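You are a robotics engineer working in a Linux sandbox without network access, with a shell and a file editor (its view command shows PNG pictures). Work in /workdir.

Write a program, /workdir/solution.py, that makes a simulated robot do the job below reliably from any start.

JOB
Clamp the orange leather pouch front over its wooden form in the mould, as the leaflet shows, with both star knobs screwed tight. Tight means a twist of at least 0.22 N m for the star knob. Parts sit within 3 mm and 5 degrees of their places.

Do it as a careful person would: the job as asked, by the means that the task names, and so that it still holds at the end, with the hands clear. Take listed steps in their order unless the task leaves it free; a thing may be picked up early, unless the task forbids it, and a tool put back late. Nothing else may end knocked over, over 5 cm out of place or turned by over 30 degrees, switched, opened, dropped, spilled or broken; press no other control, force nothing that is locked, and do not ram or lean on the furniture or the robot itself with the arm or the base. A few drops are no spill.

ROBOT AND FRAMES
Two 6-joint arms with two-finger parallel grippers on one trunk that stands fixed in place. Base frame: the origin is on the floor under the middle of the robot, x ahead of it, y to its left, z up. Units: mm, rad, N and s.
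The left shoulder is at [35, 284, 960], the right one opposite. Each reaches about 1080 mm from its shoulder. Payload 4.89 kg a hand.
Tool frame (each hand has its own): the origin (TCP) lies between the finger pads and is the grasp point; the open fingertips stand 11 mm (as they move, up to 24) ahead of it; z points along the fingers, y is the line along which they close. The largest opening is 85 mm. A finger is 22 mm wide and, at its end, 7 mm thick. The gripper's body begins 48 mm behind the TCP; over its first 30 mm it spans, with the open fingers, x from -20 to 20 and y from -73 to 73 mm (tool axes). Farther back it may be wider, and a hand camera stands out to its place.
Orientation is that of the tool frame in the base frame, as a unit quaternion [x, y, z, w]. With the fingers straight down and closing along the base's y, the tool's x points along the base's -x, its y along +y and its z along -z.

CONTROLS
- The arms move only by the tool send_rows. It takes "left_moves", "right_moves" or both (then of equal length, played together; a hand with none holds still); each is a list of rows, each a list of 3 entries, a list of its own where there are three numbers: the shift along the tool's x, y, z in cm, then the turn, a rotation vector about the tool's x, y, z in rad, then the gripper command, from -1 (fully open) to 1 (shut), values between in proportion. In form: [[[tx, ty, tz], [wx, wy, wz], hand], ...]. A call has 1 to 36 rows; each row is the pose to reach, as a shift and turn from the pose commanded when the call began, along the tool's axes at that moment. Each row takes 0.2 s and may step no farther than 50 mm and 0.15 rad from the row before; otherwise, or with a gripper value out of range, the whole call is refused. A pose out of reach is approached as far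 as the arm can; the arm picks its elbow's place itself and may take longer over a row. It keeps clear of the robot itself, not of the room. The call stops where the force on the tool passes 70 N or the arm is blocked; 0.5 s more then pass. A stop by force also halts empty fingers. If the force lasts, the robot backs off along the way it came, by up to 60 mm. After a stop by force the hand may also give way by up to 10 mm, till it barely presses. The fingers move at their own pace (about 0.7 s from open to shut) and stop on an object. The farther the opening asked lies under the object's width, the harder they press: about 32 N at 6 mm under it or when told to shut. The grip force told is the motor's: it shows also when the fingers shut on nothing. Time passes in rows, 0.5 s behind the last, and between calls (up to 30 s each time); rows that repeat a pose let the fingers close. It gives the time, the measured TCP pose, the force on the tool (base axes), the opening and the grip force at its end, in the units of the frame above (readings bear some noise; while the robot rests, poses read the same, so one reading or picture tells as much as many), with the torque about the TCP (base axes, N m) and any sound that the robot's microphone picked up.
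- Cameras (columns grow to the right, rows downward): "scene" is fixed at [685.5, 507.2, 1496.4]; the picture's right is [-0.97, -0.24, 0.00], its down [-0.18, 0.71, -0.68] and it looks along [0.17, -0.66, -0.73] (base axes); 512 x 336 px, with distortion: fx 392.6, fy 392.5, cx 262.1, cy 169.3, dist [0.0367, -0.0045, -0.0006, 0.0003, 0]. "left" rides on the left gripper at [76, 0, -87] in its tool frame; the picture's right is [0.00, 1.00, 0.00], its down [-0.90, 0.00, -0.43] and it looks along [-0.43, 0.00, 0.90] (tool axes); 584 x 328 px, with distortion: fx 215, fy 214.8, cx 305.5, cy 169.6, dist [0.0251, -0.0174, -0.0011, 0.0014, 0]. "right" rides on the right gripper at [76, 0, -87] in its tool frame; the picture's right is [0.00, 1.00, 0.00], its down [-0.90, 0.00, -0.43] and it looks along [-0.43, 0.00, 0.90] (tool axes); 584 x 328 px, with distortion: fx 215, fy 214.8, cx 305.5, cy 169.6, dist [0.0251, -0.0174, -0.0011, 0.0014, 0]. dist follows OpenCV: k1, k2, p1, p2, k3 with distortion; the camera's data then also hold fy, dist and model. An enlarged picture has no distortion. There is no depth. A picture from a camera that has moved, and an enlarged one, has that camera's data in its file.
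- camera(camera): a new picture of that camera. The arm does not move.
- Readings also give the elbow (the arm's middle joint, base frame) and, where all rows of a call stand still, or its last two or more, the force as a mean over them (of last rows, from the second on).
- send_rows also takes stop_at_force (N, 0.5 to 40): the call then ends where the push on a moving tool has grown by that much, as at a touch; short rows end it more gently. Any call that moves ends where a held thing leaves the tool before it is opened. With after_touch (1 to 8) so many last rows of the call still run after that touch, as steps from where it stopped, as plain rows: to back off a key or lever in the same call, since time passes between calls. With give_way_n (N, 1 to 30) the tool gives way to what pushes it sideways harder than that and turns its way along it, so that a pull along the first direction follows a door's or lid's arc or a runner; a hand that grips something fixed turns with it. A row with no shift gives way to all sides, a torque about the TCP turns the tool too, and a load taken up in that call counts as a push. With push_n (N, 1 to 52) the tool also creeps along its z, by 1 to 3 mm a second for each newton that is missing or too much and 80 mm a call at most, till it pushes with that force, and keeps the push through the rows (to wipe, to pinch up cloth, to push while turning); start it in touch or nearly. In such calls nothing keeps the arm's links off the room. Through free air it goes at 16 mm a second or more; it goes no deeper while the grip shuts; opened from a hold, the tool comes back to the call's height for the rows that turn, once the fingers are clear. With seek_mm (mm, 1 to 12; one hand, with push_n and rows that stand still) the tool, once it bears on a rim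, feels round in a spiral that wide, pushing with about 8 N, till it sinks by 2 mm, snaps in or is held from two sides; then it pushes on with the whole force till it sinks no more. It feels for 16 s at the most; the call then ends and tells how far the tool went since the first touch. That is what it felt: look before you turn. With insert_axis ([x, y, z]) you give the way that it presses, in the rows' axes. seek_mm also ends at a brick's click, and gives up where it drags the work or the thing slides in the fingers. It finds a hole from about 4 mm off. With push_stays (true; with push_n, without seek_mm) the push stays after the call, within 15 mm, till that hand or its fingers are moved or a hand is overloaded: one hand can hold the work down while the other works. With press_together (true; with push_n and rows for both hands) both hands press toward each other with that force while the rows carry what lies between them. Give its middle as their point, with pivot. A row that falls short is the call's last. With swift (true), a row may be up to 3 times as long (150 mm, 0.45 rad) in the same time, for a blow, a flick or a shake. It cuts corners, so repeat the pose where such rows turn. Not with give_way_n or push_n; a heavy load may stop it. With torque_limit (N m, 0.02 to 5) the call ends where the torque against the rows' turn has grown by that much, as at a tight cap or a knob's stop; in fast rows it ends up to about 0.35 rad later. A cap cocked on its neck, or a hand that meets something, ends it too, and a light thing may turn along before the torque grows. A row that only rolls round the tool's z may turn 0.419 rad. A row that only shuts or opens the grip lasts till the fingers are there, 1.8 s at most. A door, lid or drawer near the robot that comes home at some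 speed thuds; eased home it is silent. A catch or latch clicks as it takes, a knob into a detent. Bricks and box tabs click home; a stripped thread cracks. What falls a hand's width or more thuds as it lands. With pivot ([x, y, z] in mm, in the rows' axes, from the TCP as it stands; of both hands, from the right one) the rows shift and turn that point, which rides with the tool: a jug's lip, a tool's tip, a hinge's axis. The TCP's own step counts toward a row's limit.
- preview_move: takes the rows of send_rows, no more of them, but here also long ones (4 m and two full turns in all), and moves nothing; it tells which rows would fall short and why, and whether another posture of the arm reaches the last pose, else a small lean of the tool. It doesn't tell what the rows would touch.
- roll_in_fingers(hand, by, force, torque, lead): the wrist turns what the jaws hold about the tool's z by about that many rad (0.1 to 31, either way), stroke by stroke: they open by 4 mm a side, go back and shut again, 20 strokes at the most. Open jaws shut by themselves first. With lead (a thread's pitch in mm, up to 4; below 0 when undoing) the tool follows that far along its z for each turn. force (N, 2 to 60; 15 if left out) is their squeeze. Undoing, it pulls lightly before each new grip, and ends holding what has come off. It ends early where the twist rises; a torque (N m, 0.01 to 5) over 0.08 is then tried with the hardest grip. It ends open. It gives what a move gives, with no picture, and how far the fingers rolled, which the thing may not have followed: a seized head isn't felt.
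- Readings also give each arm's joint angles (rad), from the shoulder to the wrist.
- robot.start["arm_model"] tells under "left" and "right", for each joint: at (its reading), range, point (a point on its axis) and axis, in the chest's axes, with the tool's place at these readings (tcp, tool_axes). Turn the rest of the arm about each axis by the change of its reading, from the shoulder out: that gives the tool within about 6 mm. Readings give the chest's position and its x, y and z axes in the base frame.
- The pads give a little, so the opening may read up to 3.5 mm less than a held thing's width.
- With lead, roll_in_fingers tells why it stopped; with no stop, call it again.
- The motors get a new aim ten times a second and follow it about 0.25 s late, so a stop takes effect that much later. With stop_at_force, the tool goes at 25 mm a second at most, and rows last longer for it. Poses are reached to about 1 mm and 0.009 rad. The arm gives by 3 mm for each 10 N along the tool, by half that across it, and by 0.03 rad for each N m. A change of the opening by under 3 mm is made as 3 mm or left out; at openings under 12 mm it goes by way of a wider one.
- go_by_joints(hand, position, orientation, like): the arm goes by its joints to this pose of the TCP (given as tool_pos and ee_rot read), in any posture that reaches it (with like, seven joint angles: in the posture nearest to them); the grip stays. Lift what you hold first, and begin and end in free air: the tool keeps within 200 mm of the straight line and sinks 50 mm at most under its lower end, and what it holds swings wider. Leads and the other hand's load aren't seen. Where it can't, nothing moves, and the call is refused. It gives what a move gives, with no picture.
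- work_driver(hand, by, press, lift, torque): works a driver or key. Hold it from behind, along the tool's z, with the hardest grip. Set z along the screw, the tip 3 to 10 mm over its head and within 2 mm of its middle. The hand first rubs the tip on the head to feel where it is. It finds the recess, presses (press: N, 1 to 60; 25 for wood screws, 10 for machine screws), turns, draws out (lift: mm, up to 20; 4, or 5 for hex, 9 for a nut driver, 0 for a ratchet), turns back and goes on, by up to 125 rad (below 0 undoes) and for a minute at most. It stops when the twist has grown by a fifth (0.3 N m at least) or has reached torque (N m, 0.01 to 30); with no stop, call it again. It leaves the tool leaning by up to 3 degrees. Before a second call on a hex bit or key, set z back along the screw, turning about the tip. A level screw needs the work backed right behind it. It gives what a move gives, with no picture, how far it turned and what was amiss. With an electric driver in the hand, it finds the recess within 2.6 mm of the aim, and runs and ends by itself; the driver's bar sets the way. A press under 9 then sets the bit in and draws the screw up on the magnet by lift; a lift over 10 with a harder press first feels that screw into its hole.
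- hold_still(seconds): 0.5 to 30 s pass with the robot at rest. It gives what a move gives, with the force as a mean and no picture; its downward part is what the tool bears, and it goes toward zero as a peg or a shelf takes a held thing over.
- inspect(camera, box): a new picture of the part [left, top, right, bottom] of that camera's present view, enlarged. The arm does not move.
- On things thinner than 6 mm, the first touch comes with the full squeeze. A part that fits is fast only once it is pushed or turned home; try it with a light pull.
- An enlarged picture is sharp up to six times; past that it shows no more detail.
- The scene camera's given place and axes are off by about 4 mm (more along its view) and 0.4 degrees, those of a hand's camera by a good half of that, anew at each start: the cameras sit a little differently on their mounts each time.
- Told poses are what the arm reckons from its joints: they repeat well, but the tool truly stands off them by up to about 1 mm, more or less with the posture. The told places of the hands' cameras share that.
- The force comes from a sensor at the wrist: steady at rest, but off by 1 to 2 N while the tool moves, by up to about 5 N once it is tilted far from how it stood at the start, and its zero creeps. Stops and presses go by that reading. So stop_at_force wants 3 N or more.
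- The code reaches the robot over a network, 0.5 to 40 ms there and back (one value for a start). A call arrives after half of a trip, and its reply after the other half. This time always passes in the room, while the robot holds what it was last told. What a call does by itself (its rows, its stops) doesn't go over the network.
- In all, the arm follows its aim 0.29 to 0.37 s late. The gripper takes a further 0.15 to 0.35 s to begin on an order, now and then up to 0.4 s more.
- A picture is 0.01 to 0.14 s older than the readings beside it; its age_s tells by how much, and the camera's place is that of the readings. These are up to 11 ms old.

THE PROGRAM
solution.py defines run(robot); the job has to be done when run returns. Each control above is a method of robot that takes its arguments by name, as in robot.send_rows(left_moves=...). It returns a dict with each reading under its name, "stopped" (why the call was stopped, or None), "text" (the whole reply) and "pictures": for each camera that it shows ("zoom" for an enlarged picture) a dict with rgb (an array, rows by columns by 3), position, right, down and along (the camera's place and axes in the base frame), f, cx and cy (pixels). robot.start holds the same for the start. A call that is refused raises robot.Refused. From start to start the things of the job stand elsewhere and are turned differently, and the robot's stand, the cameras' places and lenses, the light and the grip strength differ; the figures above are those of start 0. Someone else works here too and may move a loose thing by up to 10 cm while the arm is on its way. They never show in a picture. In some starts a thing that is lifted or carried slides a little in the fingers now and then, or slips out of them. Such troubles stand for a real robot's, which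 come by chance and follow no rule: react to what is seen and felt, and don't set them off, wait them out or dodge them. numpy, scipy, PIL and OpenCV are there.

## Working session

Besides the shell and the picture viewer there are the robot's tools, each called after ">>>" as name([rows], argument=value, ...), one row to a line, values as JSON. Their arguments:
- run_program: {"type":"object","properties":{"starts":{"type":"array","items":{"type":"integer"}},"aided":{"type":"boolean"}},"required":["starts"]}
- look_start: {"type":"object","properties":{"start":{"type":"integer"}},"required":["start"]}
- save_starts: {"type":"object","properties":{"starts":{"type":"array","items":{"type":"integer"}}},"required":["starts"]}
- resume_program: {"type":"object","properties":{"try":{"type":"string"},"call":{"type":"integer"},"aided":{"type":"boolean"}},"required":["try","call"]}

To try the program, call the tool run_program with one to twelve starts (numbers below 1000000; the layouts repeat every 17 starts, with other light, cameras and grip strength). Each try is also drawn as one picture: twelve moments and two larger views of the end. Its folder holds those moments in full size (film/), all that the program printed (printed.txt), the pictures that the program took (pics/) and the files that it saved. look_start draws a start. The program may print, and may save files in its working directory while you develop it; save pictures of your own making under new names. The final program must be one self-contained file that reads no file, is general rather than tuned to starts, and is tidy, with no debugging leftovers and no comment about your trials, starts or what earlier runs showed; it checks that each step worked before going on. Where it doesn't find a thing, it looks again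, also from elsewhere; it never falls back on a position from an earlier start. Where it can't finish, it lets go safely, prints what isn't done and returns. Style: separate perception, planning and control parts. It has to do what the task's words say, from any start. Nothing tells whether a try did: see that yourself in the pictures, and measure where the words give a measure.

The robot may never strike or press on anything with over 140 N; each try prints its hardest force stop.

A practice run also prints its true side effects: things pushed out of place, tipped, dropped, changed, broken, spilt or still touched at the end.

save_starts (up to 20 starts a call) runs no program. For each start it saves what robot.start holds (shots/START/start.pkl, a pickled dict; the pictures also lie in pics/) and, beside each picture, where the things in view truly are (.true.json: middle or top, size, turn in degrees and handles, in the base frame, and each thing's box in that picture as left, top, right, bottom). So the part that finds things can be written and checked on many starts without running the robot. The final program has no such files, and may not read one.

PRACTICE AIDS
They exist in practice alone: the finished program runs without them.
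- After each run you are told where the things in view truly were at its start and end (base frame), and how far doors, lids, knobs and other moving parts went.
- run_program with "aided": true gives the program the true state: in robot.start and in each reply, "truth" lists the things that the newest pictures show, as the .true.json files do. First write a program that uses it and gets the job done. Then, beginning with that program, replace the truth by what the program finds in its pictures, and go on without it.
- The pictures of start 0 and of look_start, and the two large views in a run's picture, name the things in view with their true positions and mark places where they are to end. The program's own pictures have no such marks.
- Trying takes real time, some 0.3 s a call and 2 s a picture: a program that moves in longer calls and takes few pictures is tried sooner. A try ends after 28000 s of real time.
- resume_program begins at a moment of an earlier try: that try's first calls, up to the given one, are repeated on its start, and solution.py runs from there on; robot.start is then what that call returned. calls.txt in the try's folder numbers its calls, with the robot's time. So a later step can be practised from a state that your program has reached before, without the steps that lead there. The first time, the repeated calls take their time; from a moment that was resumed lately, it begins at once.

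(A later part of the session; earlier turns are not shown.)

```bash
cd /workdir; cat src/2_perception.py
```

```text
# ======================================================================================
# Perception
# ======================================================================================

MAP_CELL = 2.5
WORK_AREA = (400.0, -700.0, 1150.0, 700.0)  # x and y, from and to, of what the arms can work on

# How far a pose may stray from its guess: along and about the part's x, y and z.
LYING_FLAT = (10, 10, 10, 0.002, 0.002, 0.2)
LYING_ANYHOW = (10, 10, 10, 0.15, 0.15, 0.2)
ON_KNOWN_LEVEL = (10, 10, 0.15, 0.002, 0.002, 0.3)
IN_FINGERS = (5, 3, 5, 0.05, 0.1, 0.05)
CAMERA_MOUNT = (4, 4, 4, 0.003, 0.003, 0.005)


def camera_pose(picture):
    axes = np.column_stack([picture["right"], picture["down"], picture["along"]])
    return make_pose(picture["position"], Rotation.from_matrix(axes).as_matrix())


class View:
    """An undistorted picture of a hand camera, with where the camera and the tool stood."""

    def __init__(self, picture, camera, tool, opening):
        self.image = picture["rgb"].astype(np.float32)
        self.shape = self.image.shape[:2]
        self.focal = picture["f"]
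        self.centre = np.array([picture["cx"], picture["cy"]]) - 0.5
        self.camera, self.tool = camera, tool
        self.eye = camera[:3, 3]
        self.gripper = self.mask([apply(tool, solid) for solid in finger_solids(opening)], margin=1.5)

    def project(self, points):
        local = (points - self.eye) @ self.camera[:3, :3]
        return self.centre + self.focal * local[..., :2] / np.maximum(local[..., 2:], 1.0)

    def scale_at(self, point):
        """Pixels to the mm at a point."""
        return self.focal / max((point - self.eye) @ self.camera[:3, 2], 1.0)

    def along_sight(self, pose, height, pivot):
        """The pose lifted by height, its point pivot staying on its line of sight."""
        sight = apply(pose, pivot) - self.eye
        return shift(*(sight * height / sight[2])) @ pose

    def mask(self, solids, margin=0.0):
        """The pixels that convex solids cover, with a margin in mm."""
        mask = np.zeros(self.shape, np.uint8)
        for solid in solids:
            outline = cv2.convexHull(np.clip(self.project(solid), -4000, 4000).round().astype(np.int32))
            cv2.fillConvexPoly(mask, outline, 1)
            if margin:
                width = min(2 * margin * self.scale_at(solid.mean(0)), 60)
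                cv2.polylines(mask, [outline], True, 1, max(1, round(width)))
        return mask.astype(bool)

    @cached_property
    def colours(self):
        """The material that each pixel shows. The green mat sets white balance and exposure."""
        logs = np.log(cv2.GaussianBlur(self.image, (0, 0), 0.8) + 4)
        red, blue, bright = logs[..., 0] - logs[..., 1], logs[..., 2] - logs[..., 1], logs[..., 1]
        green = (red < -0.1) & (red + blue < -0.35) & (bright > 3.6) & ~self.gripper
        if green.mean() > 0.03:
            red = red - np.median(red[green]) - 0.37
            blue = blue - np.median(blue[green]) - 0.2
            bright = bright - np.percentile(bright[green], 60)
        else:
            bright = bright - math.log(90)
        return np.select(
            [self.gripper,
             (red < -0.15) & (red + blue < -0.3),
             red > 0.48,
             (red > 0.06) & ((blue < -0.42) | ((blue < -0.2) & (bright > 0.15))),
             (red < 0.2) & (bright < -0.3),
             (np.abs(red) < 0.16) & (blue > -0.2)],
            [HIDDEN, MAT, LEATHER, WOOD, DARK, METAL], OTHER).astype(np.uint8)

    def colour_map(self, area, z, cell=MAP_CELL):
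        """The materials seen on the level plane at height z; rows run along y, columns along x."""
        xs, ys = np.meshgrid(np.arange(area[0], area[2], cell), np.arange(area[1], area[3], cell))
        pixels = self.project(np.dstack([xs, ys, np.full_like(xs, z)])).astype(np.float32)
        return cv2.remap(self.colours, pixels, None, cv2.INTER_NEAREST, borderValue=HIDDEN)


def find_mat_height(left, right):
    """The height at which two views agree best on what is mat and what is not."""
    def agreement(z):
        maps = [view.colour_map(WORK_AREA, z, cell=6.0) for view in (left, right)]
        seen = (maps[0] != HIDDEN) & (maps[1] != HIDDEN)
        a, b = ((colours == MAT) & seen for colours in maps)
        return (a & b).sum() / ((a | b).sum() + 50)

    lowest_eye = min(left.eye[2], right.eye[2])
    return max(np.arange(lowest_eye - 650, lowest_eye - 200, 4.0), key=agreement)


def bare_mat(views, z):
    """Map of the work area: where the mat lies bare in the views."""
    maps = np.array([view.colour_map(WORK_AREA, z) for view in views])
    bare = (maps == MAT).any(0) & ((maps == MAT) | (maps == HIDDEN)).all(0)
    count, patches, stats, _ = cv2.connectedComponentsWithStats(bare.astype(np.uint8), connectivity=4)
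    areas = stats[1:, cv2.CC_STAT_AREA]
    return np.isin(patches, 1 + np.flatnonzero(areas > 0.2 * areas.max())) if count > 1 else bare


def mat_outline(bare):
    """Corners of the mat, or None where too little of it shows."""
    cells = np.argwhere(bare)[:, ::-1] * MAP_CELL + WORK_AREA[:2]
    return cv2.boxPoints(cv2.minAreaRect(cells.astype(np.float32))) if len(cells) > 4000 else None


def footprint_filter(part, yaw):
    """A kernel that rewards the part's colour on its footprint and punishes it just outside."""
    half = math.ceil((np.linalg.norm(part.size[:2]) / 2 + 16) / MAP_CELL)
    inside = np.zeros((2 * half + 1,) * 2, np.uint8)
    for solid in placed(part, turn(z=yaw)):
        cv2.fillConvexPoly(inside, cv2.convexHull((solid[:, :2] / MAP_CELL + half).round().astype(np.int32)), 1)
    away = cv2.distanceTransform(1 - inside, cv2.DIST_L2, 3) * MAP_CELL
    border = np.where(away < 16, np.minimum(away, 8), 0)
    return (inside / inside.sum() - border / border.sum()).astype(np.float32)


def spot(view, part, z, outline, ignore=()):
    """Rough level poses, likeliest first, of what looks like the part on or at the mat.

    Which end is which stays open. z is the height that the part is taken to stand on, and
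    pixels of the colours in ignore count neither for nor against it.
    """
    area = (*(outline.min(0) - 150), *(outline.max(0) + 150))
    colours = view.colour_map(area, z + 0.6 * part.size[2])
    evidence = np.where(np.isin(colours, (HIDDEN, *ignore)), 0.3, colours == part.colour).astype(np.float32)
    yaws = np.arange(36 if part.symmetry == 1 else 1) * math.pi / 36
    scores = np.array([cv2.filter2D(evidence, -1, footprint_filter(part, yaw)) for yaw in yaws])
    best, found = scores.max(0), []
    for _ in range(12):
        row, column = np.unravel_index(best.argmax(), best.shape)
        if best[row, column] < 0.33:
            break
        x, y = area[0] + column * MAP_CELL, area[1] + row * MAP_CELL
        if cv2.pointPolygonTest(outline, (float(x), float(y)), True) > -30:
            found.append(level(x, y, z, yaws[scores[:, row, column].argmax()]))
        cv2.circle(best, (int(column), int(row)), round(0.4 * part.size[0] / MAP_CELL) + 4, 0, -1)
    return found


def find_edges(image, pixels, normals, printed, span):
    """How far along its normal an edge lies from each pixel, and how strong that edge is."""
    step = 0.5 if span < 5 else 1.0
    arm = round(2 / step)
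    count = math.ceil(span / step) + 1
    offsets = np.arange(-count - arm, count + arm + 1) * step
    line = pixels[:, None] + offsets[:, None] * normals[:, None]
    sideways = (normals[:, ::-1] * (1, -1))[:, None]
    profiles = sum(cv2.remap(image, (line + k * sideways).astype(np.float32), None, cv2.INTER_CUBIC,
                             borderMode=cv2.BORDER_REPLICATE) for k in (-1.2, 0, 1.2)) / 3

    def at(k):
        return profiles[:, arm + k:profiles.shape[1] - arm + k]

    rise = np.linalg.norm(at(arm) + at(arm // 2) - at(-arm) - at(-arm // 2), axis=2) / 2
    strengths = np.where(printed[:, None], 2 * (np.minimum(at(arm), at(-arm)) - at(0)).mean(2), rise)
    before, here, after = strengths[:, :-2], strengths[:, 1:-1], strengths[:, 2:]
    offsets = offsets[arm + 1:-arm - 1]
    peaks = np.where((here >= before) & (here > after), np.maximum(here, 0), 0)
    pick = np.arange(len(pixels)), np.argmax(np.sqrt(peaks) * np.exp(-0.5 * (offsets / span) ** 2), axis=1)
    bend = np.minimum(before[pick] - 2 * here[pick] + after[pick], -1e-6)
    return offsets[pick[1]] + step * np.clip((before[pick] - after[pick]) / (2 * bend), -1, 1), peaks[pick]


@dataclass
class Fit:
    pose: np.ndarray
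    support: float  # share of the part's edges in view that the picture confirms
    in_view: float  # share of the part's edges that are in view


def edges_in_view(view, part, pose, hidden):
    """The part's edge points that the view can show, with their pixels and normals there."""
    seen = [rim.seen_from(apply(inverse(pose), view.eye)) for rim in part.rims]
    points, tangents = (np.vstack(arrays) for arrays in zip(*seen))
    printed = np.concatenate([np.full(len(p), rim.printed) for rim, (p, _) in zip(part.rims, seen)])
    pixels = view.project(apply(pose, points))
    along = unit(view.project(apply(pose, points + 0.1 * tangents)) - pixels)
    shown = ((pixels > 3) & (pixels < np.array(view.shape[::-1]) - 4)).all(1)
    shown[shown] = ~hidden[tuple(pixels[shown].round().astype(int).T[::-1])]
    return points[shown], pixels[shown], along[shown, ::-1] * (1, -1), printed[shown], shown.mean()


def fit_edges(view, part, guess, freedom, hidden, span=6.0):
    """Move the part from its guessed pose until its edges lie on those of the picture.

    Edges are sought up to span mm away at first, then ever nearer.
    """
    pose, weak = guess, 10.0
    scale = view.scale_at(apply(guess, part.middle))
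    stiffness = 1 / np.square(freedom)
    for reach in [s for s in (9, 9, 6, 6, 4, 2.5, 1.5, 1, 0.7) if s <= span]:
        reach = max(reach * scale, 1.5)
        points, pixels, normals, printed, _ = edges_in_view(view, part, pose, hidden)
        if len(points) < 12:
            return Fit(pose, 0.0, 0.0)
        offsets, strengths = find_edges(view.image, pixels, normals, printed, reach)
        local = apply(inverse(view.camera) @ pose, points)
        pull = np.c_[normals, -(normals * local[:, :2]).sum(1) / local[:, 2]] * view.focal / local[:, 2:]
        pull = pull @ view.camera[:3, :3].T @ pose[:3, :3]
        slopes = np.c_[pull, np.cross(points, pull)]
        strayed = inverse(guess) @ pose
        strayed = np.r_[strayed[:3, 3], rotation_of(strayed)]
        change, tolerance = np.zeros(6), max(reach / 4, 0.5)
        for width in (3 * tolerance, 1.5 * tolerance, tolerance, tolerance):
            weights = (strengths > weak) / (1 + ((offsets - slopes @ change) / width) ** 2) ** 2
            weighted = slopes.T * weights / (2 * tolerance) ** 2
            change = np.linalg.solve(weighted @ slopes + np.diag(stiffness), weighted @ offsets - stiffness * strayed)
        pose = pose @ shift(*change[:3]) @ turn(*change[3:])
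    points, pixels, normals, printed, in_view = edges_in_view(view, part, pose, hidden)
    if len(points) < 12:
        return Fit(pose, 0.0, 0.0)
    tolerance = max(0.5 * scale, 1.0)
    offsets, strengths = find_edges(view.image, pixels, normals, printed, 1.5 * tolerance)
    return Fit(pose, float(np.mean((np.abs(offsets) < tolerance) & (strengths > weak))), in_view)


def best_fit(view, part, guesses, freedom, hidden, span=6.0, enough=2.0):
    """The best supported fit from several guesses; the first that is good enough ends the search."""
    best = Fit(np.eye(4), -1.0, 0.0)
    for guess in guesses:
        fit = fit_edges(view, part, guess, freedom, hidden, span)
        if fit.support > best.support:
            best = fit
        if best.support >= enough:
            break
    return best


def colour_share(view, part, pose, hidden):
    """How much of the part's outline in the picture has the part's colour."""
    covered = view.mask(placed(part, pose)) & ~hidden
    return float((view.colours[covered] == part.colour).mean()) if covered.any() else 0.0


def is_convincing(view, part, fit, hidden, support=0.7):
    return fit.support >= support and fit.in_view >= 0.25 and colour_share(view, part, fit.pose, hidden) > 0.45


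def turned_variants(part, pose):
    """The poses that a rough sighting cannot tell apart."""
    if part.symmetry == 1:
        return [pose, pose @ HALF_TURN]
    return [pose @ turn(z=k * math.tau / part.symmetry / 3) for k in range(3)]


def measure_lying(view, part, guess, mat_z, covers=()):
    """The pose of a part that lies near guess, flat or propped up on something; else None."""
    hidden = view.gripper | view.mask(covers, margin=1.5)
    variants = turned_variants(part, guess)
    small = part.symmetry > 1
    fit = best_fit(view, part, variants, ON_KNOWN_LEVEL if small else LYING_FLAT, hidden, span=9)
    if fit.support < 0.8:
        lifts = [mat_z + height - guess[2, 3] for height in (0, 10, BASE_TOP, KNOB_SEAT, STUD_TOP)]
        leans = [turn(), *(turn(x=a) for a in (0.25, -0.25)), *(turn(y=a) for a in (0.2, -0.2))]
        guesses = [view.along_sight(pose, lift, part.middle) @ lean
                   for lean in leans for lift in lifts for pose in variants]
        other = best_fit(view, part, guesses, LYING_ANYHOW, hidden, span=9, enough=0.9)
        if other.support > fit.support + 0.05:
            fit = best_fit(view, part, turned_variants(part, other.pose), LYING_ANYHOW, hidden)
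    elif not small:
        fit = fit_edges(view, part, fit.pose, LYING_ANYHOW, hidden, span=1.5)
    if not is_convincing(view, part, fit, hidden):
        return None
    return levelled(fit.pose) if tilt_of(fit.pose) < 0.025 else fit.pose


def measure_held(view, part, expected):
    """The pose in the tool frame of the part in the fingers, which may have slid; else None."""
    slides = sorted(itertools.product((0, 7, -7, 15, -15), (0, 6, 12), (0, 0.15, -0.15, 0.35, -0.35)),
                    key=lambda s: abs(s[0]) + s[1] + 50 * abs(s[2]))
    pads = shift(z=tip_reach(part.grip_width) - 6)
    guesses = [view.tool @ shift(x, 0, z) @ pads @ turn(y=pitch) @ inverse(pads) @ expected for x, z, pitch in slides]
    fit = best_fit(view, part, guesses, IN_FINGERS, view.gripper, span=4, enough=0.85)
    return inverse(view.tool) @ fit.pose if is_convincing(view, part, fit, view.gripper, 0.6) else None


def measure_mount(view):
    """Where the camera truly sits in the tool frame, from the open finger pads; else None."""
    offsets = sorted(itertools.product((0, 3, -3, 6, -6), repeat=3), key=np.linalg.norm)[:60]
    nothing = np.zeros(view.shape, bool)
    fit = best_fit(view, OPEN_PADS, [view.tool @ shift(*offset) for offset in offsets], CAMERA_MOUNT, nothing,
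                   span=2.5, enough=0.95)
    return inverse(fit.pose) @ view.camera if fit.support > 0.75 else None
```

```bash
cd /workdir; cat src/3_planning.py; cat src/4_control.py
```

```text
# ======================================================================================
# Planning
# ======================================================================================

JAW_MARGIN = 14.0    # how much wider than a part the jaws open round it
CARRY_MARGIN = 16.0  # how far a carried part passes over the highest thing on the mat


class Reach:
    """Closed-form reach of one arm, in the posture that it starts in."""

    MAX_STRETCH = 0.994
    ROLL_MARGIN = 0.12

    def __init__(self, model, chest, tool):
        points, axes = apply(chest, model["point"]), np.array(model["axis"]) @ chest[:3, :3].T
        normal, fingers = axes[1], tool[:3, 2]
        self.shoulder = np.r_[points[0, :2], points[1, 2]]
        self.length = sum(np.linalg.norm(np.cross(points[b] - points[a], normal)) for a, b in ((1, 3), (3, 4)))
        self.side_offset = (points[5] - points[0]) @ normal
        self.hand_length = (tool[:3, 3] - points[5]) @ fingers
        self.wrist_offset = (tool[:3, 3] - points[4]) @ unit(np.cross(normal, fingers))
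        self.roll_sign = np.sign(axes[6] @ fingers)
        self.roll_limit = min(np.abs(model["range"][6])) - self.ROLL_MARGIN
        self.roll_zero = 0.0
        self.roll_zero = model["at"][6] - self.posture(tool)[1]

    def posture(self, tool):
        """How far the arm is stretched (1 is straight), and the angle of its last joint."""
        wrist = tool[:3, 3] - self.hand_length * tool[:3, 2] - self.shoulder
        bearing = math.atan2(wrist[1], wrist[0]) + math.acos(np.clip(self.side_offset / math.hypot(*wrist[:2]), -1, 1))
        normal = np.array([math.cos(bearing), math.sin(bearing), 0.0])
        link = unit(np.cross(normal, tool[:3, 2]))
        stretch = np.linalg.norm(wrist - self.side_offset * normal - self.wrist_offset * link) / self.length
        roll = self.roll_sign * math.atan2(-link @ tool[:3, 1], link @ tool[:3, 0])
        return stretch, wrap(roll + self.roll_zero)

    def allows(self, tool):
        stretch, roll = self.posture(tool)
        return stretch < self.MAX_STRETCH and abs(roll) < self.roll_limit

    def nearest(self, tool):
        """The pose, drawn towards the shoulder and rolled as far as needed to be within reach."""
        inward = np.r_[unit(self.shoulder[:2] - tool[:2, 3]), 0.0]
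        for _ in range(100):
            stretch, roll = self.posture(tool)
            if stretch >= self.MAX_STRETCH:
                tool = shift(*(4 * inward)) @ tool
            elif abs(roll) >= self.roll_limit:
                tool = tool @ turn(z=-0.05 * self.roll_sign * np.sign(roll))
            else:
                break
        return tool

    def path(self, start, goal):
        """The straight way to goal, as a function of the share gone, and the angle turned on it.

        The hand rolls the way round that its last joint has room for.
        """
        step = inverse(start) @ goal
        tip_axis = np.cross((0, 0, 1), step[:3, 2])
        tip = unit(tip_axis) * math.atan2(np.linalg.norm(tip_axis), step[2, 2])
        roll = yaw_of(inverse(turn(*tip)) @ step)
        joint_roll = self.roll_sign * (self.posture(goal)[1] - self.posture(start)[1])
        roll += math.tau * round((joint_roll - roll) / math.tau)

        def pose_at(share):
            return start @ shift(*(share * step[:3, 3])) @ turn(*(share * tip)) @ turn(z=share * roll)

        return pose_at, math.hypot(np.linalg.norm(tip), roll)


def grasp_pose(part, x, y, heading, lean):
    """The tool's pose in the part's frame; it leans about the line along which the jaws close."""
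    tips = shift(x, y, part.tip_height + 11 * abs(math.sin(lean)))
    return tips @ turn(z=heading) @ POINTING_DOWN @ turn(y=lean) @ shift(z=-tip_reach(part.grip_width))


def grasp_options(part, into_mould):
    """All grasps of a part, each with its cost. Upright grasps in the middle are cheapest."""
    if part is KNOB:
        headings = [(k * math.pi / 6, 0.2 * (k % 2)) for k in range(12)]
    else:
        headings = [(0.0, 0.0), (math.pi, 0.0)]
    if into_mould and part in (KNOB, FRAME):
        leans = (0.0,)
    else:
        leans = (0.0, 0.2, -0.2, 0.4, -0.4)
    return [(grasp_pose(part, x, y, heading, lean), place_cost + heading_cost + 5 * abs(lean))
            for x, y, place_cost in part.grip_places for heading, heading_cost in headings for lean in leans]


def finger_clearance(tool, opening, obstacles):
    """How near the open fingers come to the obstacles, (part, pose) pairs, on their way down."""
    pieces = finger_solids(opening)[:4]
    points = np.vstack([(piece[:, None] + piece[None]).reshape(-1, 3) / 2 for piece in pieces])
    points = apply(tool, np.unique(points, axis=0))
    points = np.vstack([points + (0, 0, height) for height in (0, 12, 24, 36)])
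    clearance = 20.0
    for part, pose in obstacles:
        if flat_distance(pose, tool) < part.size[0] / 2 + 110:
            local = apply(inverse(pose), points)
            clearance = min(clearance, *((local @ f[:, :3].T + f[:, 3]).max(1).min() for f in part.faces))
    return clearance


@dataclass
class Transfer:
    side: str
    grasp: np.ndarray  # the tool's pose in the part's frame
    goal: np.ndarray
    cost: float
    into_mould: bool


class Planner:
    """Chooses hands, grasps and resting places, given what lies where."""

    def __init__(self, reaches, obstacles, mat_z):
        self.reaches, self.obstacles, self.mat_z = reaches, obstacles, mat_z
        self.carry_z = CARRY_MARGIN + max([mat_z + STUD_TOP] + [height_range(*thing)[1] for thing in obstacles])

    def reach_cost(self, side, pose, grasp):
        """The cost of holding a part at pose and at carrying height over it; None if out of reach."""
        reach, tool = self.reaches[side], pose @ grasp
        over = raised(tool, max(self.carry_z - pose[2, 3], 0.0))
        if not (reach.allows(tool) and reach.allows(over)):
            return None
        return 60 * max(reach.posture(over)[0] - 0.98, 0.0)

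    def transfer(self, part, pose, goals, into_mould, sides=("left", "right")):
        """The cheapest way for one hand to bring the part from pose to one of the goals, or None."""
        options = []
        for grasp, grasp_cost in grasp_options(part, into_mould):
            picks = {side: cost for side in sides if (cost := self.reach_cost(side, pose, grasp)) is not None}
            if not picks:
                continue
            clearance = finger_clearance(pose @ grasp, part.grip_width + JAW_MARGIN, self.obstacles)
            crowding = 0.5 * max(5 - clearance, 0.0) + 8 * (clearance < 0)
            for (side, pick_cost), goal in itertools.product(picks.items(), goals):
                place_cost = self.reach_cost(side, goal, grasp)
                if place_cost is not None:
                    rolls = [self.reaches[side].posture(end @ grasp)[1] for end in (pose, goal)]
                    rolling = 0.25 * abs(rolls[1] - rolls[0]) + 0.04 * (abs(rolls[0]) + abs(rolls[1]))
                    cost = grasp_cost + crowding + pick_cost + place_cost + rolling
                    options.append(Transfer(side, grasp, goal, cost, into_mould))
        return min(options, key=lambda option: option.cost, default=None)

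    def free_places(self, part, bare):
        """Level poses at which the part and the fingers round it fit on the bare mat."""
        room = cv2.distanceTransform(bare.astype(np.uint8), cv2.DIST_L2, 5) * MAP_CELL
        radius = max(part.size[1] / 2 + 10, part.grip_width / 2 + 26)
        spine = np.linspace(-1, 1, 7)[:, None] * (part.size[0] / 2 - 0.35 * part.size[1], 0, 0)
        cells = np.argwhere(room[::8, ::8] > radius)[:, ::-1] * 8 * MAP_CELL + WORK_AREA[:2]
        places = []
        for (x, y), k in itertools.product(cells, range(8 if part.symmetry == 1 else 1)):
            pose = level(x, y, self.mat_z, k * math.pi / 4)
            columns, rows = ((apply(pose, spine)[:, :2] - WORK_AREA[:2]) / MAP_CELL).round().astype(int).T
            if room[rows.clip(0, room.shape[0] - 1), columns.clip(0, room.shape[1] - 1)].min() > radius:
                places.append(pose)
        return places

    def relay(self, part, pose, seats, bare):
        """A transfer to a free place on the mat from which a hand can bring the part to its seat."""
        def remoteness(place):
            detour = flat_distance(place, pose) + flat_distance(place, seats[0])
            return 0.3 * detour + max(np.linalg.norm(place[:3, 3] - r.shoulder) for r in self.reaches.values())

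        options = []
        for place in sorted(self.free_places(part, bare), key=remoteness)[:60:3]:
            first = self.transfer(part, pose, [place], into_mould=False)
            second = first and self.transfer(part, place, seats, into_mould=True)
            if second:
                options.append((first.cost + second.cost + 0.004 * remoteness(place), first))
        return min(options, key=lambda option: option[0], default=(None, None))[1]


# ======================================================================================
# Control
# ======================================================================================


class Setback(Exception):
    """A step did not work out; it can be tried afresh."""


class GiveUp(Exception):
    """The job cannot be finished."""


class Arm:
    """One arm with its gripper and its camera."""

    MAX_ROWS = 34

    def __init__(self, robot, side):
        self.robot, self.side = robot, side
        start = robot.start
        self._read(start)
        self.aim = self.pose
        self.jaws = -1.0
        chest = make_pose(start["chest position"], np.transpose(start["chest axes"]))
        self.reach = Reach(start["arm_model"][side], chest, self.pose)
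        self.lens = start["pictures"][side]
        self.told_mount = inverse(self.pose) @ camera_pose(self.lens)
        self.mount = self.told_mount

    def _read(self, reply):
        side = self.side
        self.pose = make_pose(reply[f"{side}_tool_pos"], Rotation.from_quat(reply[f"{side}_ee_rot"]).as_matrix())
        self.opening = reply[f"{side}_finger_gap"]
        self.force = np.array(reply[f"{side}_ft_force"])
        self.torque = np.array(reply[f"{side}_wrist_torque"])
        self.stopped = reply["stopped"]

    def _send(self, poses, **options):
        """Play the poses as rows. After a stop the arm's aim is where it has got to."""
        steps = [inverse(self.aim) @ pose for pose in poses]
        rows = [[(step[:3, 3] / 10).tolist(), rotation_of(step).tolist(), self.jaws] for step in steps]
        self._read(self.robot.send_rows(**{f"{self.side}_moves": rows}, **options))
        self.aim = self.pose if self.stopped or "push_n" in options else poses[-1]
        if self.stopped and "left the tool" in self.stopped:
            raise Setback("the part slipped out of the fingers")

    def move(self, goal, speed=180.0, turn_speed=0.45):
        """Go to goal through free air, easing in and out."""
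        pose_at, angle = self.reach.path(self.aim, goal)
        rows = max(distance(self.aim, goal) / speed, angle / turn_speed) / 0.2
        legs = max(1, math.ceil(max(rows / (self.MAX_ROWS - 4), angle / 3.0)))
        count = math.ceil(rows / legs) + 2
        ramp = np.minimum(np.minimum(np.arange(count) + 1, count - np.arange(count)), 2.0)
        for leg in range(legs):
            shares = (leg + np.r_[np.cumsum(ramp) / ramp.sum(), 1.0]) / legs
            self._send([pose_at(share) for share in shares])
            if self.stopped:
                raise Setback(f"the {self.side} hand was stopped on its way")
        if distance(self.pose, goal) > 6 or angle_between(self.pose, goal) > 0.06:
            self.aim = self.pose
            raise Setback(f"the {self.side} hand fell short of its pose")

    def settle(self, goal):
        """Go to goal and take out what the joints leave of the way."""
        self.move(goal, speed=60.0)
        for _ in range(2):
            if distance(self.pose, goal) < 0.45 and angle_between(self.pose, goal) < 0.005:
                break
            self.aim = self.pose
            self.move(goal)

    def feel_towards(self, goal, force, step=3.0):
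        """Go slowly towards goal; tells whether the tool met something on the way."""
        pose_at, _ = self.reach.path(self.aim, goal)
        count = min(max(1, math.ceil(distance(self.aim, goal) / step)), self.MAX_ROWS)
        self._send([pose_at((k + 1) / count) for k in range(count)], stop_at_force=force)
        return bool(self.stopped)

    def seek_down(self, force, radius):
        """Feel round in a spiral for the way down, then push on."""
        down = (self.aim[:3, :3].T @ (0, 0, -1)).tolist()
        self._send([self.aim] * 4, push_n=force, seek_mm=radius, insert_axis=down)

    def set_opening(self, opening):
        self.jaws = float(np.clip(1 - 2 * opening / FULL_OPENING, -1, 1))
        self._send([self.aim] * 2)

    def holds(self, part):
        return self.jaws > 0.99 and abs(self.opening - part.grip_width) < 4.5

    def rise_to(self, z):
        if self.aim[2, 3] < z - 1:
            self.move(self.reach.nearest(raised(self.aim, z - self.aim[2, 3])), speed=120.0)

    def screw(self, angle, torque):
        """Turn what is between the jaws down its thread; tells whether the torque was reached."""
        self._read(self.robot.roll_in_fingers(hand=self.side, by=angle, torque=torque,
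                                              lead=math.copysign(THREAD_PITCH, angle)))
        self.aim, self.jaws = self.pose, 1 - 2 * self.opening / FULL_OPENING
        return bool(self.stopped) and "torque asked for" in self.stopped

    def picture(self, points=None, margin=12.0):
        """The camera's whole view, or the view enlarged round points with a margin in mm."""
        limits = np.array(self.lens["rgb"].shape[1::-1])
        low, high = np.zeros(2), limits
        if points is not None:
            local = apply(inverse(self.pose @ self.mount), points)
            depth = np.maximum(local[:, 2:], 20.0)
            pixels = (self.lens["cx"], self.lens["cy"]) + self.lens["f"] * local[:, :2] / depth
            border = self.lens["f"] * margin / depth
            low = np.clip((pixels - border).min(0), 0, limits - limits // 6)
            high = np.clip((pixels + border).max(0), low + limits // 6, limits)
        shot = self.robot.inspect(camera=self.side, box=[int(v) for v in (*low, *high)])["pictures"]["zoom"]
        tool = camera_pose(shot) @ inverse(self.told_mount)
        return View(shot, tool @ self.mount, tool, self.opening)

    def calibrate(self):
        """Find the camera's true place on the hand; tells whether that worked."""
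        mount = measure_mount(self.picture(apply(self.pose, OPEN_PADS.corners), margin=8.0))
        if mount is not None:
            self.mount = mount
        return mount is not None
```

```bash
cd /workdir; cat dev/lib0.py; python3 - <<'E'
import pickle
s=pickle.load(open('shots/0/start.pkl','rb'))
print(s.keys())
for k,v in s.items():
    if k not in('pictures','text'): print(k,v)
print({k:(v.shape if hasattr(v,'shape') and v.size>9 else v) for k,v in s['pictures']['left'].items()})
E
cat shots/0/pics/000_scene.true.json; ls runs/009_start0 runs/009_start0/film; cat runs/009_start0/calls.txt | head
```

```text
import numpy as np, pickle, math
from scipy.spatial.transform import Rotation as Rot

def down(yaw, lean=0.0):
    R0=np.array([[-1,0,0],[0,1,0],[0,0,-1.]])
    return Rot.from_euler('z',yaw).as_matrix()@R0@Rot.from_euler('y',lean).as_matrix()

class Arm:
    def __init__(s,robot,side):
        s.r=robot; s.side=side; s.last=robot.start; s.grip=-1
    def pose(s):
        return np.array(s.last[s.side+'_tool_pos'],float), Rot.from_quat(s.last[s.side+'_ee_rot']).as_matrix()
    def move(s,p,R=None,grip=None,step=40,rstep=0.13,hold=0,**kw):
        p0,R0=s.pose()
        if R is None: R=R0
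        if grip is not None: s.grip=grip
        d=R0.T@(np.array(p,float)-p0); w=Rot.from_matrix(R0.T@R).as_rotvec()
        n=max(1,int(math.ceil(max(np.linalg.norm(d)/step,np.linalg.norm(w)/rstep))))
        rows=[[list(d*(i+1)/n/10),list(w*(i+1)/n),s.grip] for i in range(n)]
        rows+= [rows[-1]]*hold
        s.last=s.r.send_rows(**{s.side+'_moves':rows},**kw)
        return s.last

def proj(pic,P):
    P=np.atleast_2d(P)-pic['position']
    x=P@pic['right'];y=P@pic['down'];z=P@pic['along']
    return np.stack([pic['cx']+pic['f']*x/z,pic['cy']+pic['f']*y/z],1)
CAM_P=np.array([76,0,-87.]); CAM_R=np.array([[0,1,0],[-0.903,0,-0.429],[-0.429,0,0.903]])
def camof(arm):
    p,R=arm.pose()
    return dict(position=p+R@CAM_P,right=R@CAM_R[0],down=R@CAM_R[1],along=R@CAM_R[2],f=215.,cx=305.5,cy=169.6)
def zoom(arm,pts):
    uv=proj(camof(arm),pts); lo=uv.min(0);hi=uv.max(0)
    box=[int(max(0,lo[0])),int(max(0,lo[1])),int(min(584,hi[0])),int(min(328,hi[1]))]
    r=arm.r.inspect(camera=arm.side,box=box)
    z=r['pictures']['zoom']; z['tool']=arm.pose(); z['box']=box; z['side']=arm.side
    return z
def corners(t,m=6):
    R=Rot.from_euler('z',t['yaw'],degrees=True).as_matrix(); h=np.array(t['size'])/2+[m,m,0]
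    return np.array([t['centre']+R@(h*[a,b,c]) for a in (-1,1) for b in (-1,1) for c in (-1,1)])
def G(gap): return 1-2*gap/85
def tip(g): return 11+math.sqrt(56.8**2-(37.06-(85-g)/2)**2)-43.03
def rep(a,tag):
    r=a.last;s=a.side
    extra=[l for l in r['text'].split('\n') if not l.startswith(('left_','right_','chest','clock')) and 'joints allow' not in l]
    print(tag,r['clock'],r[s+'_tool_pos'],'F',r[s+'_ft_force'],'T',r[s+'_wrist_torque'],'gap',r[s+'_finger_gap'],'gf',r[s+'_grasp_force'],'q6',r[s+'_joint angles'][6],r['stopped'],extra)
def settle(a,p,R):
    a.move(p,R,hold=1)
    for _ in range(3):
        q,Q=a.pose()
        if np.linalg.norm(q-p)<.35 and np.linalg.norm(Rot.from_matrix(Q.T@R).as_rotvec())<.003: break
        a.move(p,R,hold=1)
def grip(a,g):
    a.grip=g; a.last=a.r.send_rows(**{a.side+'_moves':[[[0,0,0],[0,0,0],g]]*2})
def shot(a,out,name,box=None):
    r=a.r.camera(camera=a.side) if box is None else a.r.inspect(camera=a.side,box=box)
    z=list(r['pictures'].values())[0]; z['tool']=a.pose(); z['side']=a.side; z['gap']=a.last[a.side+'_finger_gap']; out[name]=z
dict_keys(['stopped', 'text', 'clock', 'left_tool_pos', 'left_ee_rot', 'left_ft_force', 'left_wrist_torque', 'left_finger_gap', 'left_grasp_force', 'left_joint angles', 'left_elbow', 'right_tool_pos', 'right_ee_rot', 'right_ft_force', 'right_wrist_torque', 'right_finger_gap', 'right_grasp_force', 'right_joint angles', 'right_elbow', 'chest position', 'chest axes', 'pictures', 'arm_model'])
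stopped None
clock 0.0
left_tool_pos [590.5, 187.5, 1053.4]
left_ee_rot [0.0, 1.0, 0.0, 0.001]
left_ft_force [0.0, 0.0, 0.0]
left_wrist_torque [0.0, 0.0, 0.0]
left_finger_gap 85.2
left_grasp_force 0.1
left_joint angles [0.18, 0.188, 0.0, 1.592, 1.782, 1.571, 0.18]
left_elbow [137.1, 398.9, 1377.0]
right_tool_pos [590.1, -311.3, 1083.6]
right_ee_rot [0.001, 1.0, 0.0, 0.0]
right_ft_force [0.0, 0.0, 0.0]
right_wrist_torque [0.0, 0.0, 0.0]
right_finger_gap 85.2
right_grasp_force 0.1
right_joint angles [-0.049, 0.086, 0.0, 1.632, 1.719, 1.571, -0.047]
right_elbow [96.8, -415.0, 1382.9]
chest position [0.0, 0.1, 960.0]
chest axes [[1.0, 0.0, 0.0], [0.0, 1.0, 0.0], [0.0, 0.0, 1.0]]
arm_model {'left': {'at': [0.17942, 0.18919, 0.0, 1.59226, 1.78233, 1.57097, 0.17977], 'range': [[-2.96706, 2.96706], [-1.65806, 1.95477], [0.0, 0.0], [0.03491, 2.86234], [-1.15192, 4.76475], [-2.96706, 2.96706], [-3.05433, 3.05433]], 'point': [[60.0, 420.0, 0.0], [35.4, 284.2, 0.0], [35.4, 284.2, 0.0], [137.4, 398.8, 417.4], [514.6, 330.4, 335.4], [491.9, 205.4, 335.4], [590.4, 187.6, 235.5]], 'axis': [[0.0, 0.0, -1.0], [0.1785, 0.9839, 0.0], [0.0, 0.0, 0.0], [0.1785, 0.9839, 0.0], [-0.1785, -0.9839, 0.0], [0.9839, -0.1785, 0.0009], [-0.0009, -0.0001, 1.0]], 'slides': [False, False, False, False, False, False, False], 'tcp': [590.5, 187.6, 93.5], 'tool_axes': [[-1.0, -0.0002, -0.0009], [-0.0002, 1.0, 0.0001], [0.0009, 0.0001, -1.0]]}, 'right': {'at': [-0.04817, 0.08622, 0.0, 1.63258, 1.71863, 1.57062, -0.0466], 'range': [[-2.96706, 2.96706], [-1.65806, 1.95477], [0.0, 0.0], [0.03491, 2.86234], [-1.15192, 4.76475], [-2.96706, 2.96706], [-3.05433, 3.05433]], 'point': [[60.0, -420.0, 0.0], [66.7, -282.2, 0.0], [66.7, -282.2, 0.0], [96.9, -414.8, 423.4], [484.1, -433.5, 365.6], [490.3, -306.6, 365.6], [590.1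, -311.4, 265.6]], 'axis': [[0.0, 0.0, 1.0], [0.0482, 0.9988, 0.0], [0.0, 0.0, 0.0], [0.0482, 0.9988, 0.0], [-0.0482, -0.9988, 0.0], [-0.9988, 0.0482, 0.0001], [-0.0001, 0.0002, -1.0]], 'slides': [False, False, False, False, False, False, False], 'tcp': [590.1, -311.4, 123.6], 'tool_axes': [[-1.0, 0.0016, 0.0001], [0.0016, 1.0, 0.0002], [-0.0001, 0.0002, -1.0]]}}
{'position': array([ 514.2,  187.7, 1140.5]), 'right': array([-7.e-04,  1.e+00,  1.e-03]), 'down': array([9.021e-01, 3.000e-04, 4.316e-01]), 'along': array([ 0.4316,  0.0012, -0.9021]), 'f': 215.0, 'cx': 305.5, 'cy': 169.6, 'fy': 214.8, 'dist': array([ 0.0251, -0.0174, -0.0011,  0.0014,  0.    ]), 'model': 'radial', 'age_s': 0.047, 'rgb': (328, 584, 3)}
{"time_s": 0.0, "things": [{"name": "mould base", "centre": [838.0, -60.0, 775.0], "size": [220.0, 110.0, 47.0], "yaw": -38.0, "tilt": 0, "foot_top_z": [752.0, 799.0], "box": [215, 164, 308, 247]}, {"name": "pouch form", "centre": [796.0, 145.0, 764.0], "size": [100.0, 46.0, 24.0], "yaw": -90.0, "tilt": 0, "foot_top_z": [752.0, 776.0], "box": [238, 261, 269, 311]}, {"name": "moulded pouch front", "centre": [901.0, 146.0, 766.0], "size": [132.0, 78.0, 28.0], "yaw": -90.0, "tilt": 0, "foot_top_z": [752.0, 780.0], "box": [179, 247, 229, 307]}, {"name": "clamp frame", "centre": [803.0, -325.0, 768.0], "size": [210.0, 100.0, 12.0], "yaw": -90.0, "tilt": 0, "foot_top_z": [762.0, 774.0], "box": [270, 105, 319, 162]}, {"name": "star knob", "centre": [908.0, -284.0, 764.0], "size": [37.0, 37.0, 25.0], "yaw": -90.0, "tilt": 0, "foot_top_z": [752.0, 777.0], "box": [248, 129, 262, 142]}, {"name": "star knob", "centre": [928.0, -373.0, 764.0], "size": [37.0, 37.0, 25.0], "yaw": -151.0, "tilt": 0, "foot_top_z": [752.0, 777.0], "box": [251, 109, 264, 121]}]}runs/009_start0:
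calls.txt
film
film.png
pics
printed.txt
solution.py

runs/009_start0/film:
00_0s.png
01_5s.png
02_12s.png
03_23s.png
04_29s.png
05_36s.png
06_41s.png
07_48s.png
08_54s.png
09_66s.png
10_71s.png
11_73s.png
1 2.5 s send_rows
2 4.0 s send_rows
3 5.0 s send_rows
4 6.1 s send_rows
5 8.0 s send_rows
6 9.8 s send_rows
7 11.7 s send_rows
8 13.6 s send_rows
9 14.7 s send_rows
10 16.1 s send_rows
```

View /workdir/start0/pics/000_scene.png

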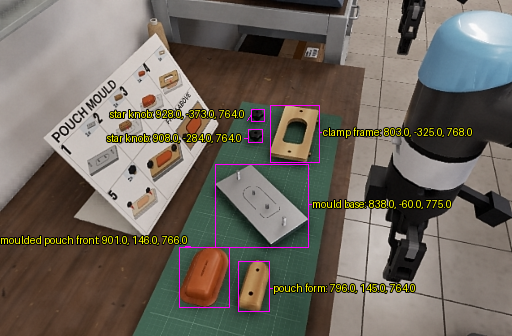

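```bash
cd /workdir; cat runs/008_start4/solution.py | sed -n 50,120p; python3 - <<'E'
import pickle
o=pickle.load(open('runs/008_start4/out.pkl','rb'))
for k,v in o.items():
    if isinstance(v,dict): print(k,[ (kk,(vv.shape if hasattr(vv,'shape') else '')) for kk,vv in v.items()][:20])
    else: print(k,type(v),len(v))
o=pickle.load(open('dev/geo4.pkl','rb'))
for k,v in o.items(): print(k,type(v),len(v))
o=pickle.load(open('dev/exp7.pkl','rb'))
for k,v in o.items(): print(k,v['rgb'].shape,v['f'],v.get('gap'))
o=pickle.load(open('dev/exp5.pkl','rb'))
for k,v in o.items(): print(k,v['rgb'].shape,v['f'],v.get('gap'))
E
cat dev/mont.py
```

```text
        q,Q=a.pose()
        if np.linalg.norm(q-p)<.35 and np.linalg.norm(Rot.from_matrix(Q.T@R).as_rotvec())<.003: break
        a.move(p,R,hold=1)
def grip(a,g):
    a.grip=g; a.last=a.r.send_rows(**{a.side+'_moves':[[[0,0,0],[0,0,0],g]]*2})
def shot(a,out,name,box=None):
    r=a.r.camera(camera=a.side) if box is None else a.r.inspect(camera=a.side,box=box)
    z=list(r['pictures'].values())[0]; z['tool']=a.pose(); z['side']=a.side; z['gap']=a.last[a.side+'_finger_gap']; out[name]=z

def run(robot):
    T={}
    for t in robot.start['truth']: T.setdefault(t['name'],[]).append(t)
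    L=Arm(robot,'left'); Rr=Arm(robot,'right')
    out={}
    def views(arm,name,h,yaws,side=()):
        t=T[name][0]; c=np.array(t['centre'])
        for k,y in enumerate(yaws):
            R=down(y)
            arm.move(c+[0,0,h]-R[:,0]*(25 if k%2 else 55),R,hold=2)
            out.setdefault(arm.side+'_views',[]).append(zoom(arm,corners(t)))
        for y,lean in side:
            R=down(y,lean)
            cam=c-R@CAM_R[2]*230
            p=cam-R@CAM_P
            arm.move(c+[0,0,140],down(y)); arm.move(p,R,hold=2)
            out.setdefault(arm.side+'_views',[]).append(zoom(arm,corners(t)))
            arm.move(c+[0,0,140],down(y))
    Rr.move([500,-450,1000],down(0))
    for a,sg in ((L,1),(Rr,-1)):
        views(a,'mould base',120,[-2.2,-0.7,0.9,2.0],[(0.7,-0.6),(-0.7,-0.6)])
        c=np.array(T['mould base'][0]['centre'])
        a.move(c+[0,0,120],down(0),hold=3)
        shot(a,out,a.side+'_full')
        shot(a,out,a.side+'_both',[170,185,440,300])
        shot(a,out,a.side+'_f1',[160,190,260,290]); shot(a,out,a.side+'_f2',[350,190,450,290])
        if sg>0 and T['mould base'][0]['yaw']==127:
            for k,b in enumerate(([205,60,405,220],[240,90,370,190],[260,110,350,170])): shot(a,out,'conv%d'%k,b)
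            for g in (65,53,45,33,22,0):
                grip(a,G(g)); shot(a,out,'gap%d'%g)
        a.move([500,450*sg,1000],down(0),grip=-1)
    out['base']=T['mould base'][0]
    pickle.dump(out,open('out.pkl','wb'))
left_views <class 'list'> 6
left_full [('position', (3,)), ('right', (3,)), ('down', (3,)), ('along', (3,)), ('f', ''), ('cx', ''), ('cy', ''), ('fy', ''), ('dist', (5,)), ('model', ''), ('age_s', ''), ('rgb', (328, 584, 3)), ('tool', ''), ('side', ''), ('gap', '')]
left_both [('position', (3,)), ('right', (3,)), ('down', (3,)), ('along', (3,)), ('f', ''), ('cx', ''), ('cy', ''), ('age_s', ''), ('rgb', (327, 584, 3)), ('tool', ''), ('side', ''), ('gap', '')]
left_f1 [('position', (3,)), ('right', (3,)), ('down', (3,)), ('along', (3,)), ('f', ''), ('cx', ''), ('cy', ''), ('age_s', ''), ('rgb', (327, 584, 3)), ('tool', ''), ('side', ''), ('gap', '')]
left_f2 [('position', (3,)), ('right', (3,)), ('down', (3,)), ('along', (3,)), ('f', ''), ('cx', ''), ('cy', ''), ('age_s', ''), ('rgb', (327, 584, 3)), ('tool', ''), ('side', ''), ('gap', '')]
conv0 [('position', (3,)), ('right', (3,)), ('down', (3,)), ('along', (3,)), ('f', ''), ('cx', ''), ('cy', ''), ('age_s', ''), ('rgb', (327, 584, 3)), ('tool', ''), ('side', ''), ('gap', '')]
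conv1 [('position', (3,)), ('right', (3,)), ('down', (3,)), ('along', (3,)), ('f', ''), ('cx', ''), ('cy', ''), ('age_s', ''), ('rgb', (327, 584, 3)), ('tool', ''), ('side', ''), ('gap', '')]
conv2 [('position', (3,)), ('right', (3,)), ('down', (3,)), ('along', (3,)), ('f', ''), ('cx', ''), ('cy', ''), ('age_s', ''), ('rgb', (327, 584, 3)), ('tool', ''), ('side', ''), ('gap', '')]
gap65 [('position', (3,)), ('right', (3,)), ('down', (3,)), ('along', (3,)), ('f', ''), ('cx', ''), ('cy', ''), ('fy', ''), ('dist', (5,)), ('model', ''), ('age_s', ''), ('rgb', (328, 584, 3)), ('tool', ''), ('side', ''), ('gap', '')]
gap53 [('position', (3,)), ('right', (3,)), ('down', (3,)), ('along', (3,)), ('f', ''), ('cx', ''), ('cy', ''), ('fy', ''), ('dist', (5,)), ('model', ''), ('age_s', ''), ('rgb', (328, 584, 3)), ('tool', ''), ('side', ''), ('gap', '')]
gap45 [('position', (3,)), ('right', (3,)), ('down', (3,)), ('along', (3,)), ('f', ''), ('cx', ''), ('cy', ''), ('fy', ''), ('dist', (5,)), ('model', ''), ('age_s', ''), ('rgb', (328, 584, 3)), ('tool', ''), ('side', ''), ('gap', '')]
gap33 [('position', (3,)), ('right', (3,)), ('down', (3,)), ('along', (3,)), ('f', ''), ('cx', ''), ('cy', ''), ('fy', ''), ('dist', (5,)), ('model', ''), ('age_s', ''), ('rgb', (328, 584, 3)), ('tool', ''), ('side', ''), ('gap', '')]
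gap22 [('position', (3,)), ('right', (3,)), ('down', (3,)), ('along', (3,)), ('f', ''), ('cx', ''), ('cy', ''), ('fy', ''), ('dist', (5,)), ('model', ''), ('age_s', ''), ('rgb', (328, 584, 3)), ('tool', ''), ('side', ''), ('gap', '')]
gap0 [('position', (3,)), ('right', (3,)), ('down', (3,)), ('along', (3,)), ('f', ''), ('cx', ''), ('cy', ''), ('fy', ''), ('dist', (5,)), ('model', ''), ('age_s', ''), ('rgb', (328, 584, 3)), ('tool', ''), ('side', ''), ('gap', '')]
right_views <class 'list'> 6
right_full [('position', (3,)), ('right', (3,)), ('down', (3,)), ('along', (3,)), ('f', ''), ('cx', ''), ('cy', ''), ('fy', ''), ('dist', (5,)), ('model', ''), ('age_s', ''), ('rgb', (328, 584, 3)), ('tool', ''), ('side', ''), ('gap', '')]
right_both [('position', (3,)), ('right', (3,)), ('down', (3,)), ('along', (3,)), ('f', ''), ('cx', ''), ('cy', ''), ('age_s', ''), ('rgb', (327, 584, 3)), ('tool', ''), ('side', ''), ('gap', '')]
right_f1 [('position', (3,)), ('right', (3,)), ('down', (3,)), ('along', (3,)), ('f', ''), ('cx', ''), ('cy', ''), ('age_s', ''), ('rgb', (327, 584, 3)), ('tool', ''), ('side', ''), ('gap', '')]
right_f2 [('position', (3,)), ('right', (3,)), ('down', (3,)), ('along', (3,)), ('f', ''), ('cx', ''), ('cy', ''), ('age_s', ''), ('rgb', (327, 584, 3)), ('tool', ''), ('side', ''), ('gap', '')]
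base [('name', ''), ('centre', ''), ('size', ''), ('yaw', ''), ('tilt', ''), ('foot_top_z', '')]
mould base <class 'list'> 5
pouch form <class 'list'> 6
moulded pouch front <class 'list'> 6
clamp frame <class 'list'> 5
star knob <class 'list'> 5
form_over (328, 584, 3) 215.0 44.8
form_down (328, 584, 3) 215.0 44.8
form_done (328, 584, 3) 215.0 59.6
pouch_over (328, 584, 3) 215.0 0.0
pouch_down (328, 584, 3) 215.0 0.0
pouch_done (328, 584, 3) 215.0 67.2
frame_held (328, 584, 3) 215.0 21.6
frame_over (328, 584, 3) 215.0 0.0
frame_down (328, 584, 3) 215.0 0.0
frame_rel (328, 584, 3) 215.0 27.6
frame_done (328, 584, 3) 215.0 26.8
knob_open (328, 584, 3) 215.0 54.8
knob_held (328, 584, 3) 215.0 36.9
knob_over (328, 584, 3) 215.0 36.9
knob_down (328, 584, 3) 215.0 36.9
knob_roll0 (328, 584, 3) 215.0 54.8
knob_roll1 (328, 584, 3) 215.0 54.8
knob_roll2 (328, 584, 3) 215.0 54.8
knob_roll3 (328, 584, 3) 215.0 54.0
form_open (328, 584, 3) 215.0 64.3
form_held (328, 584, 3) 215.0 44.8
form_over (328, 584, 3) 215.0 44.8
form_down (328, 584, 3) 215.0 44.8
form_done (328, 584, 3) 215.0 59.6
pouch_open (328, 584, 3) 215.0 70.8
pouch_held (328, 584, 3) 215.0 53.2
pouch_over (328, 584, 3) 215.0 53.2
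pouch_down (328, 584, 3) 215.0 52.8
pouch_done (328, 584, 3) 215.0 66.4
frame_open (328, 584, 3) 215.0 41.6
frame_held (328, 584, 3) 215.0 0.0
frame_over (328, 584, 3) 215.0 0.0
import sys
from PIL import Image
def mont(files,out,cols=2,scale=1.0):
    ims=[Image.open(f).convert('RGB') if isinstance(f,str) else Image.fromarray(f) for f in files]
    ims=[i.resize((int(i.width*scale),int(i.height*scale)),Image.LANCZOS) for i in ims]
    w=max(i.width for i in ims);h=max(i.height for i in ims)
    rows=(len(ims)+cols-1)//cols
    M=Image.new('RGB',(w*cols,h*rows))
    for k,i in enumerate(ims): M.paste(i,((k%cols)*w,(k//cols)*h))
    M.save(out)
if __name__=='__main__':
    mont(sys.argv[4:],sys.argv[1],int(sys.argv[2]),float(sys.argv[3]))
```

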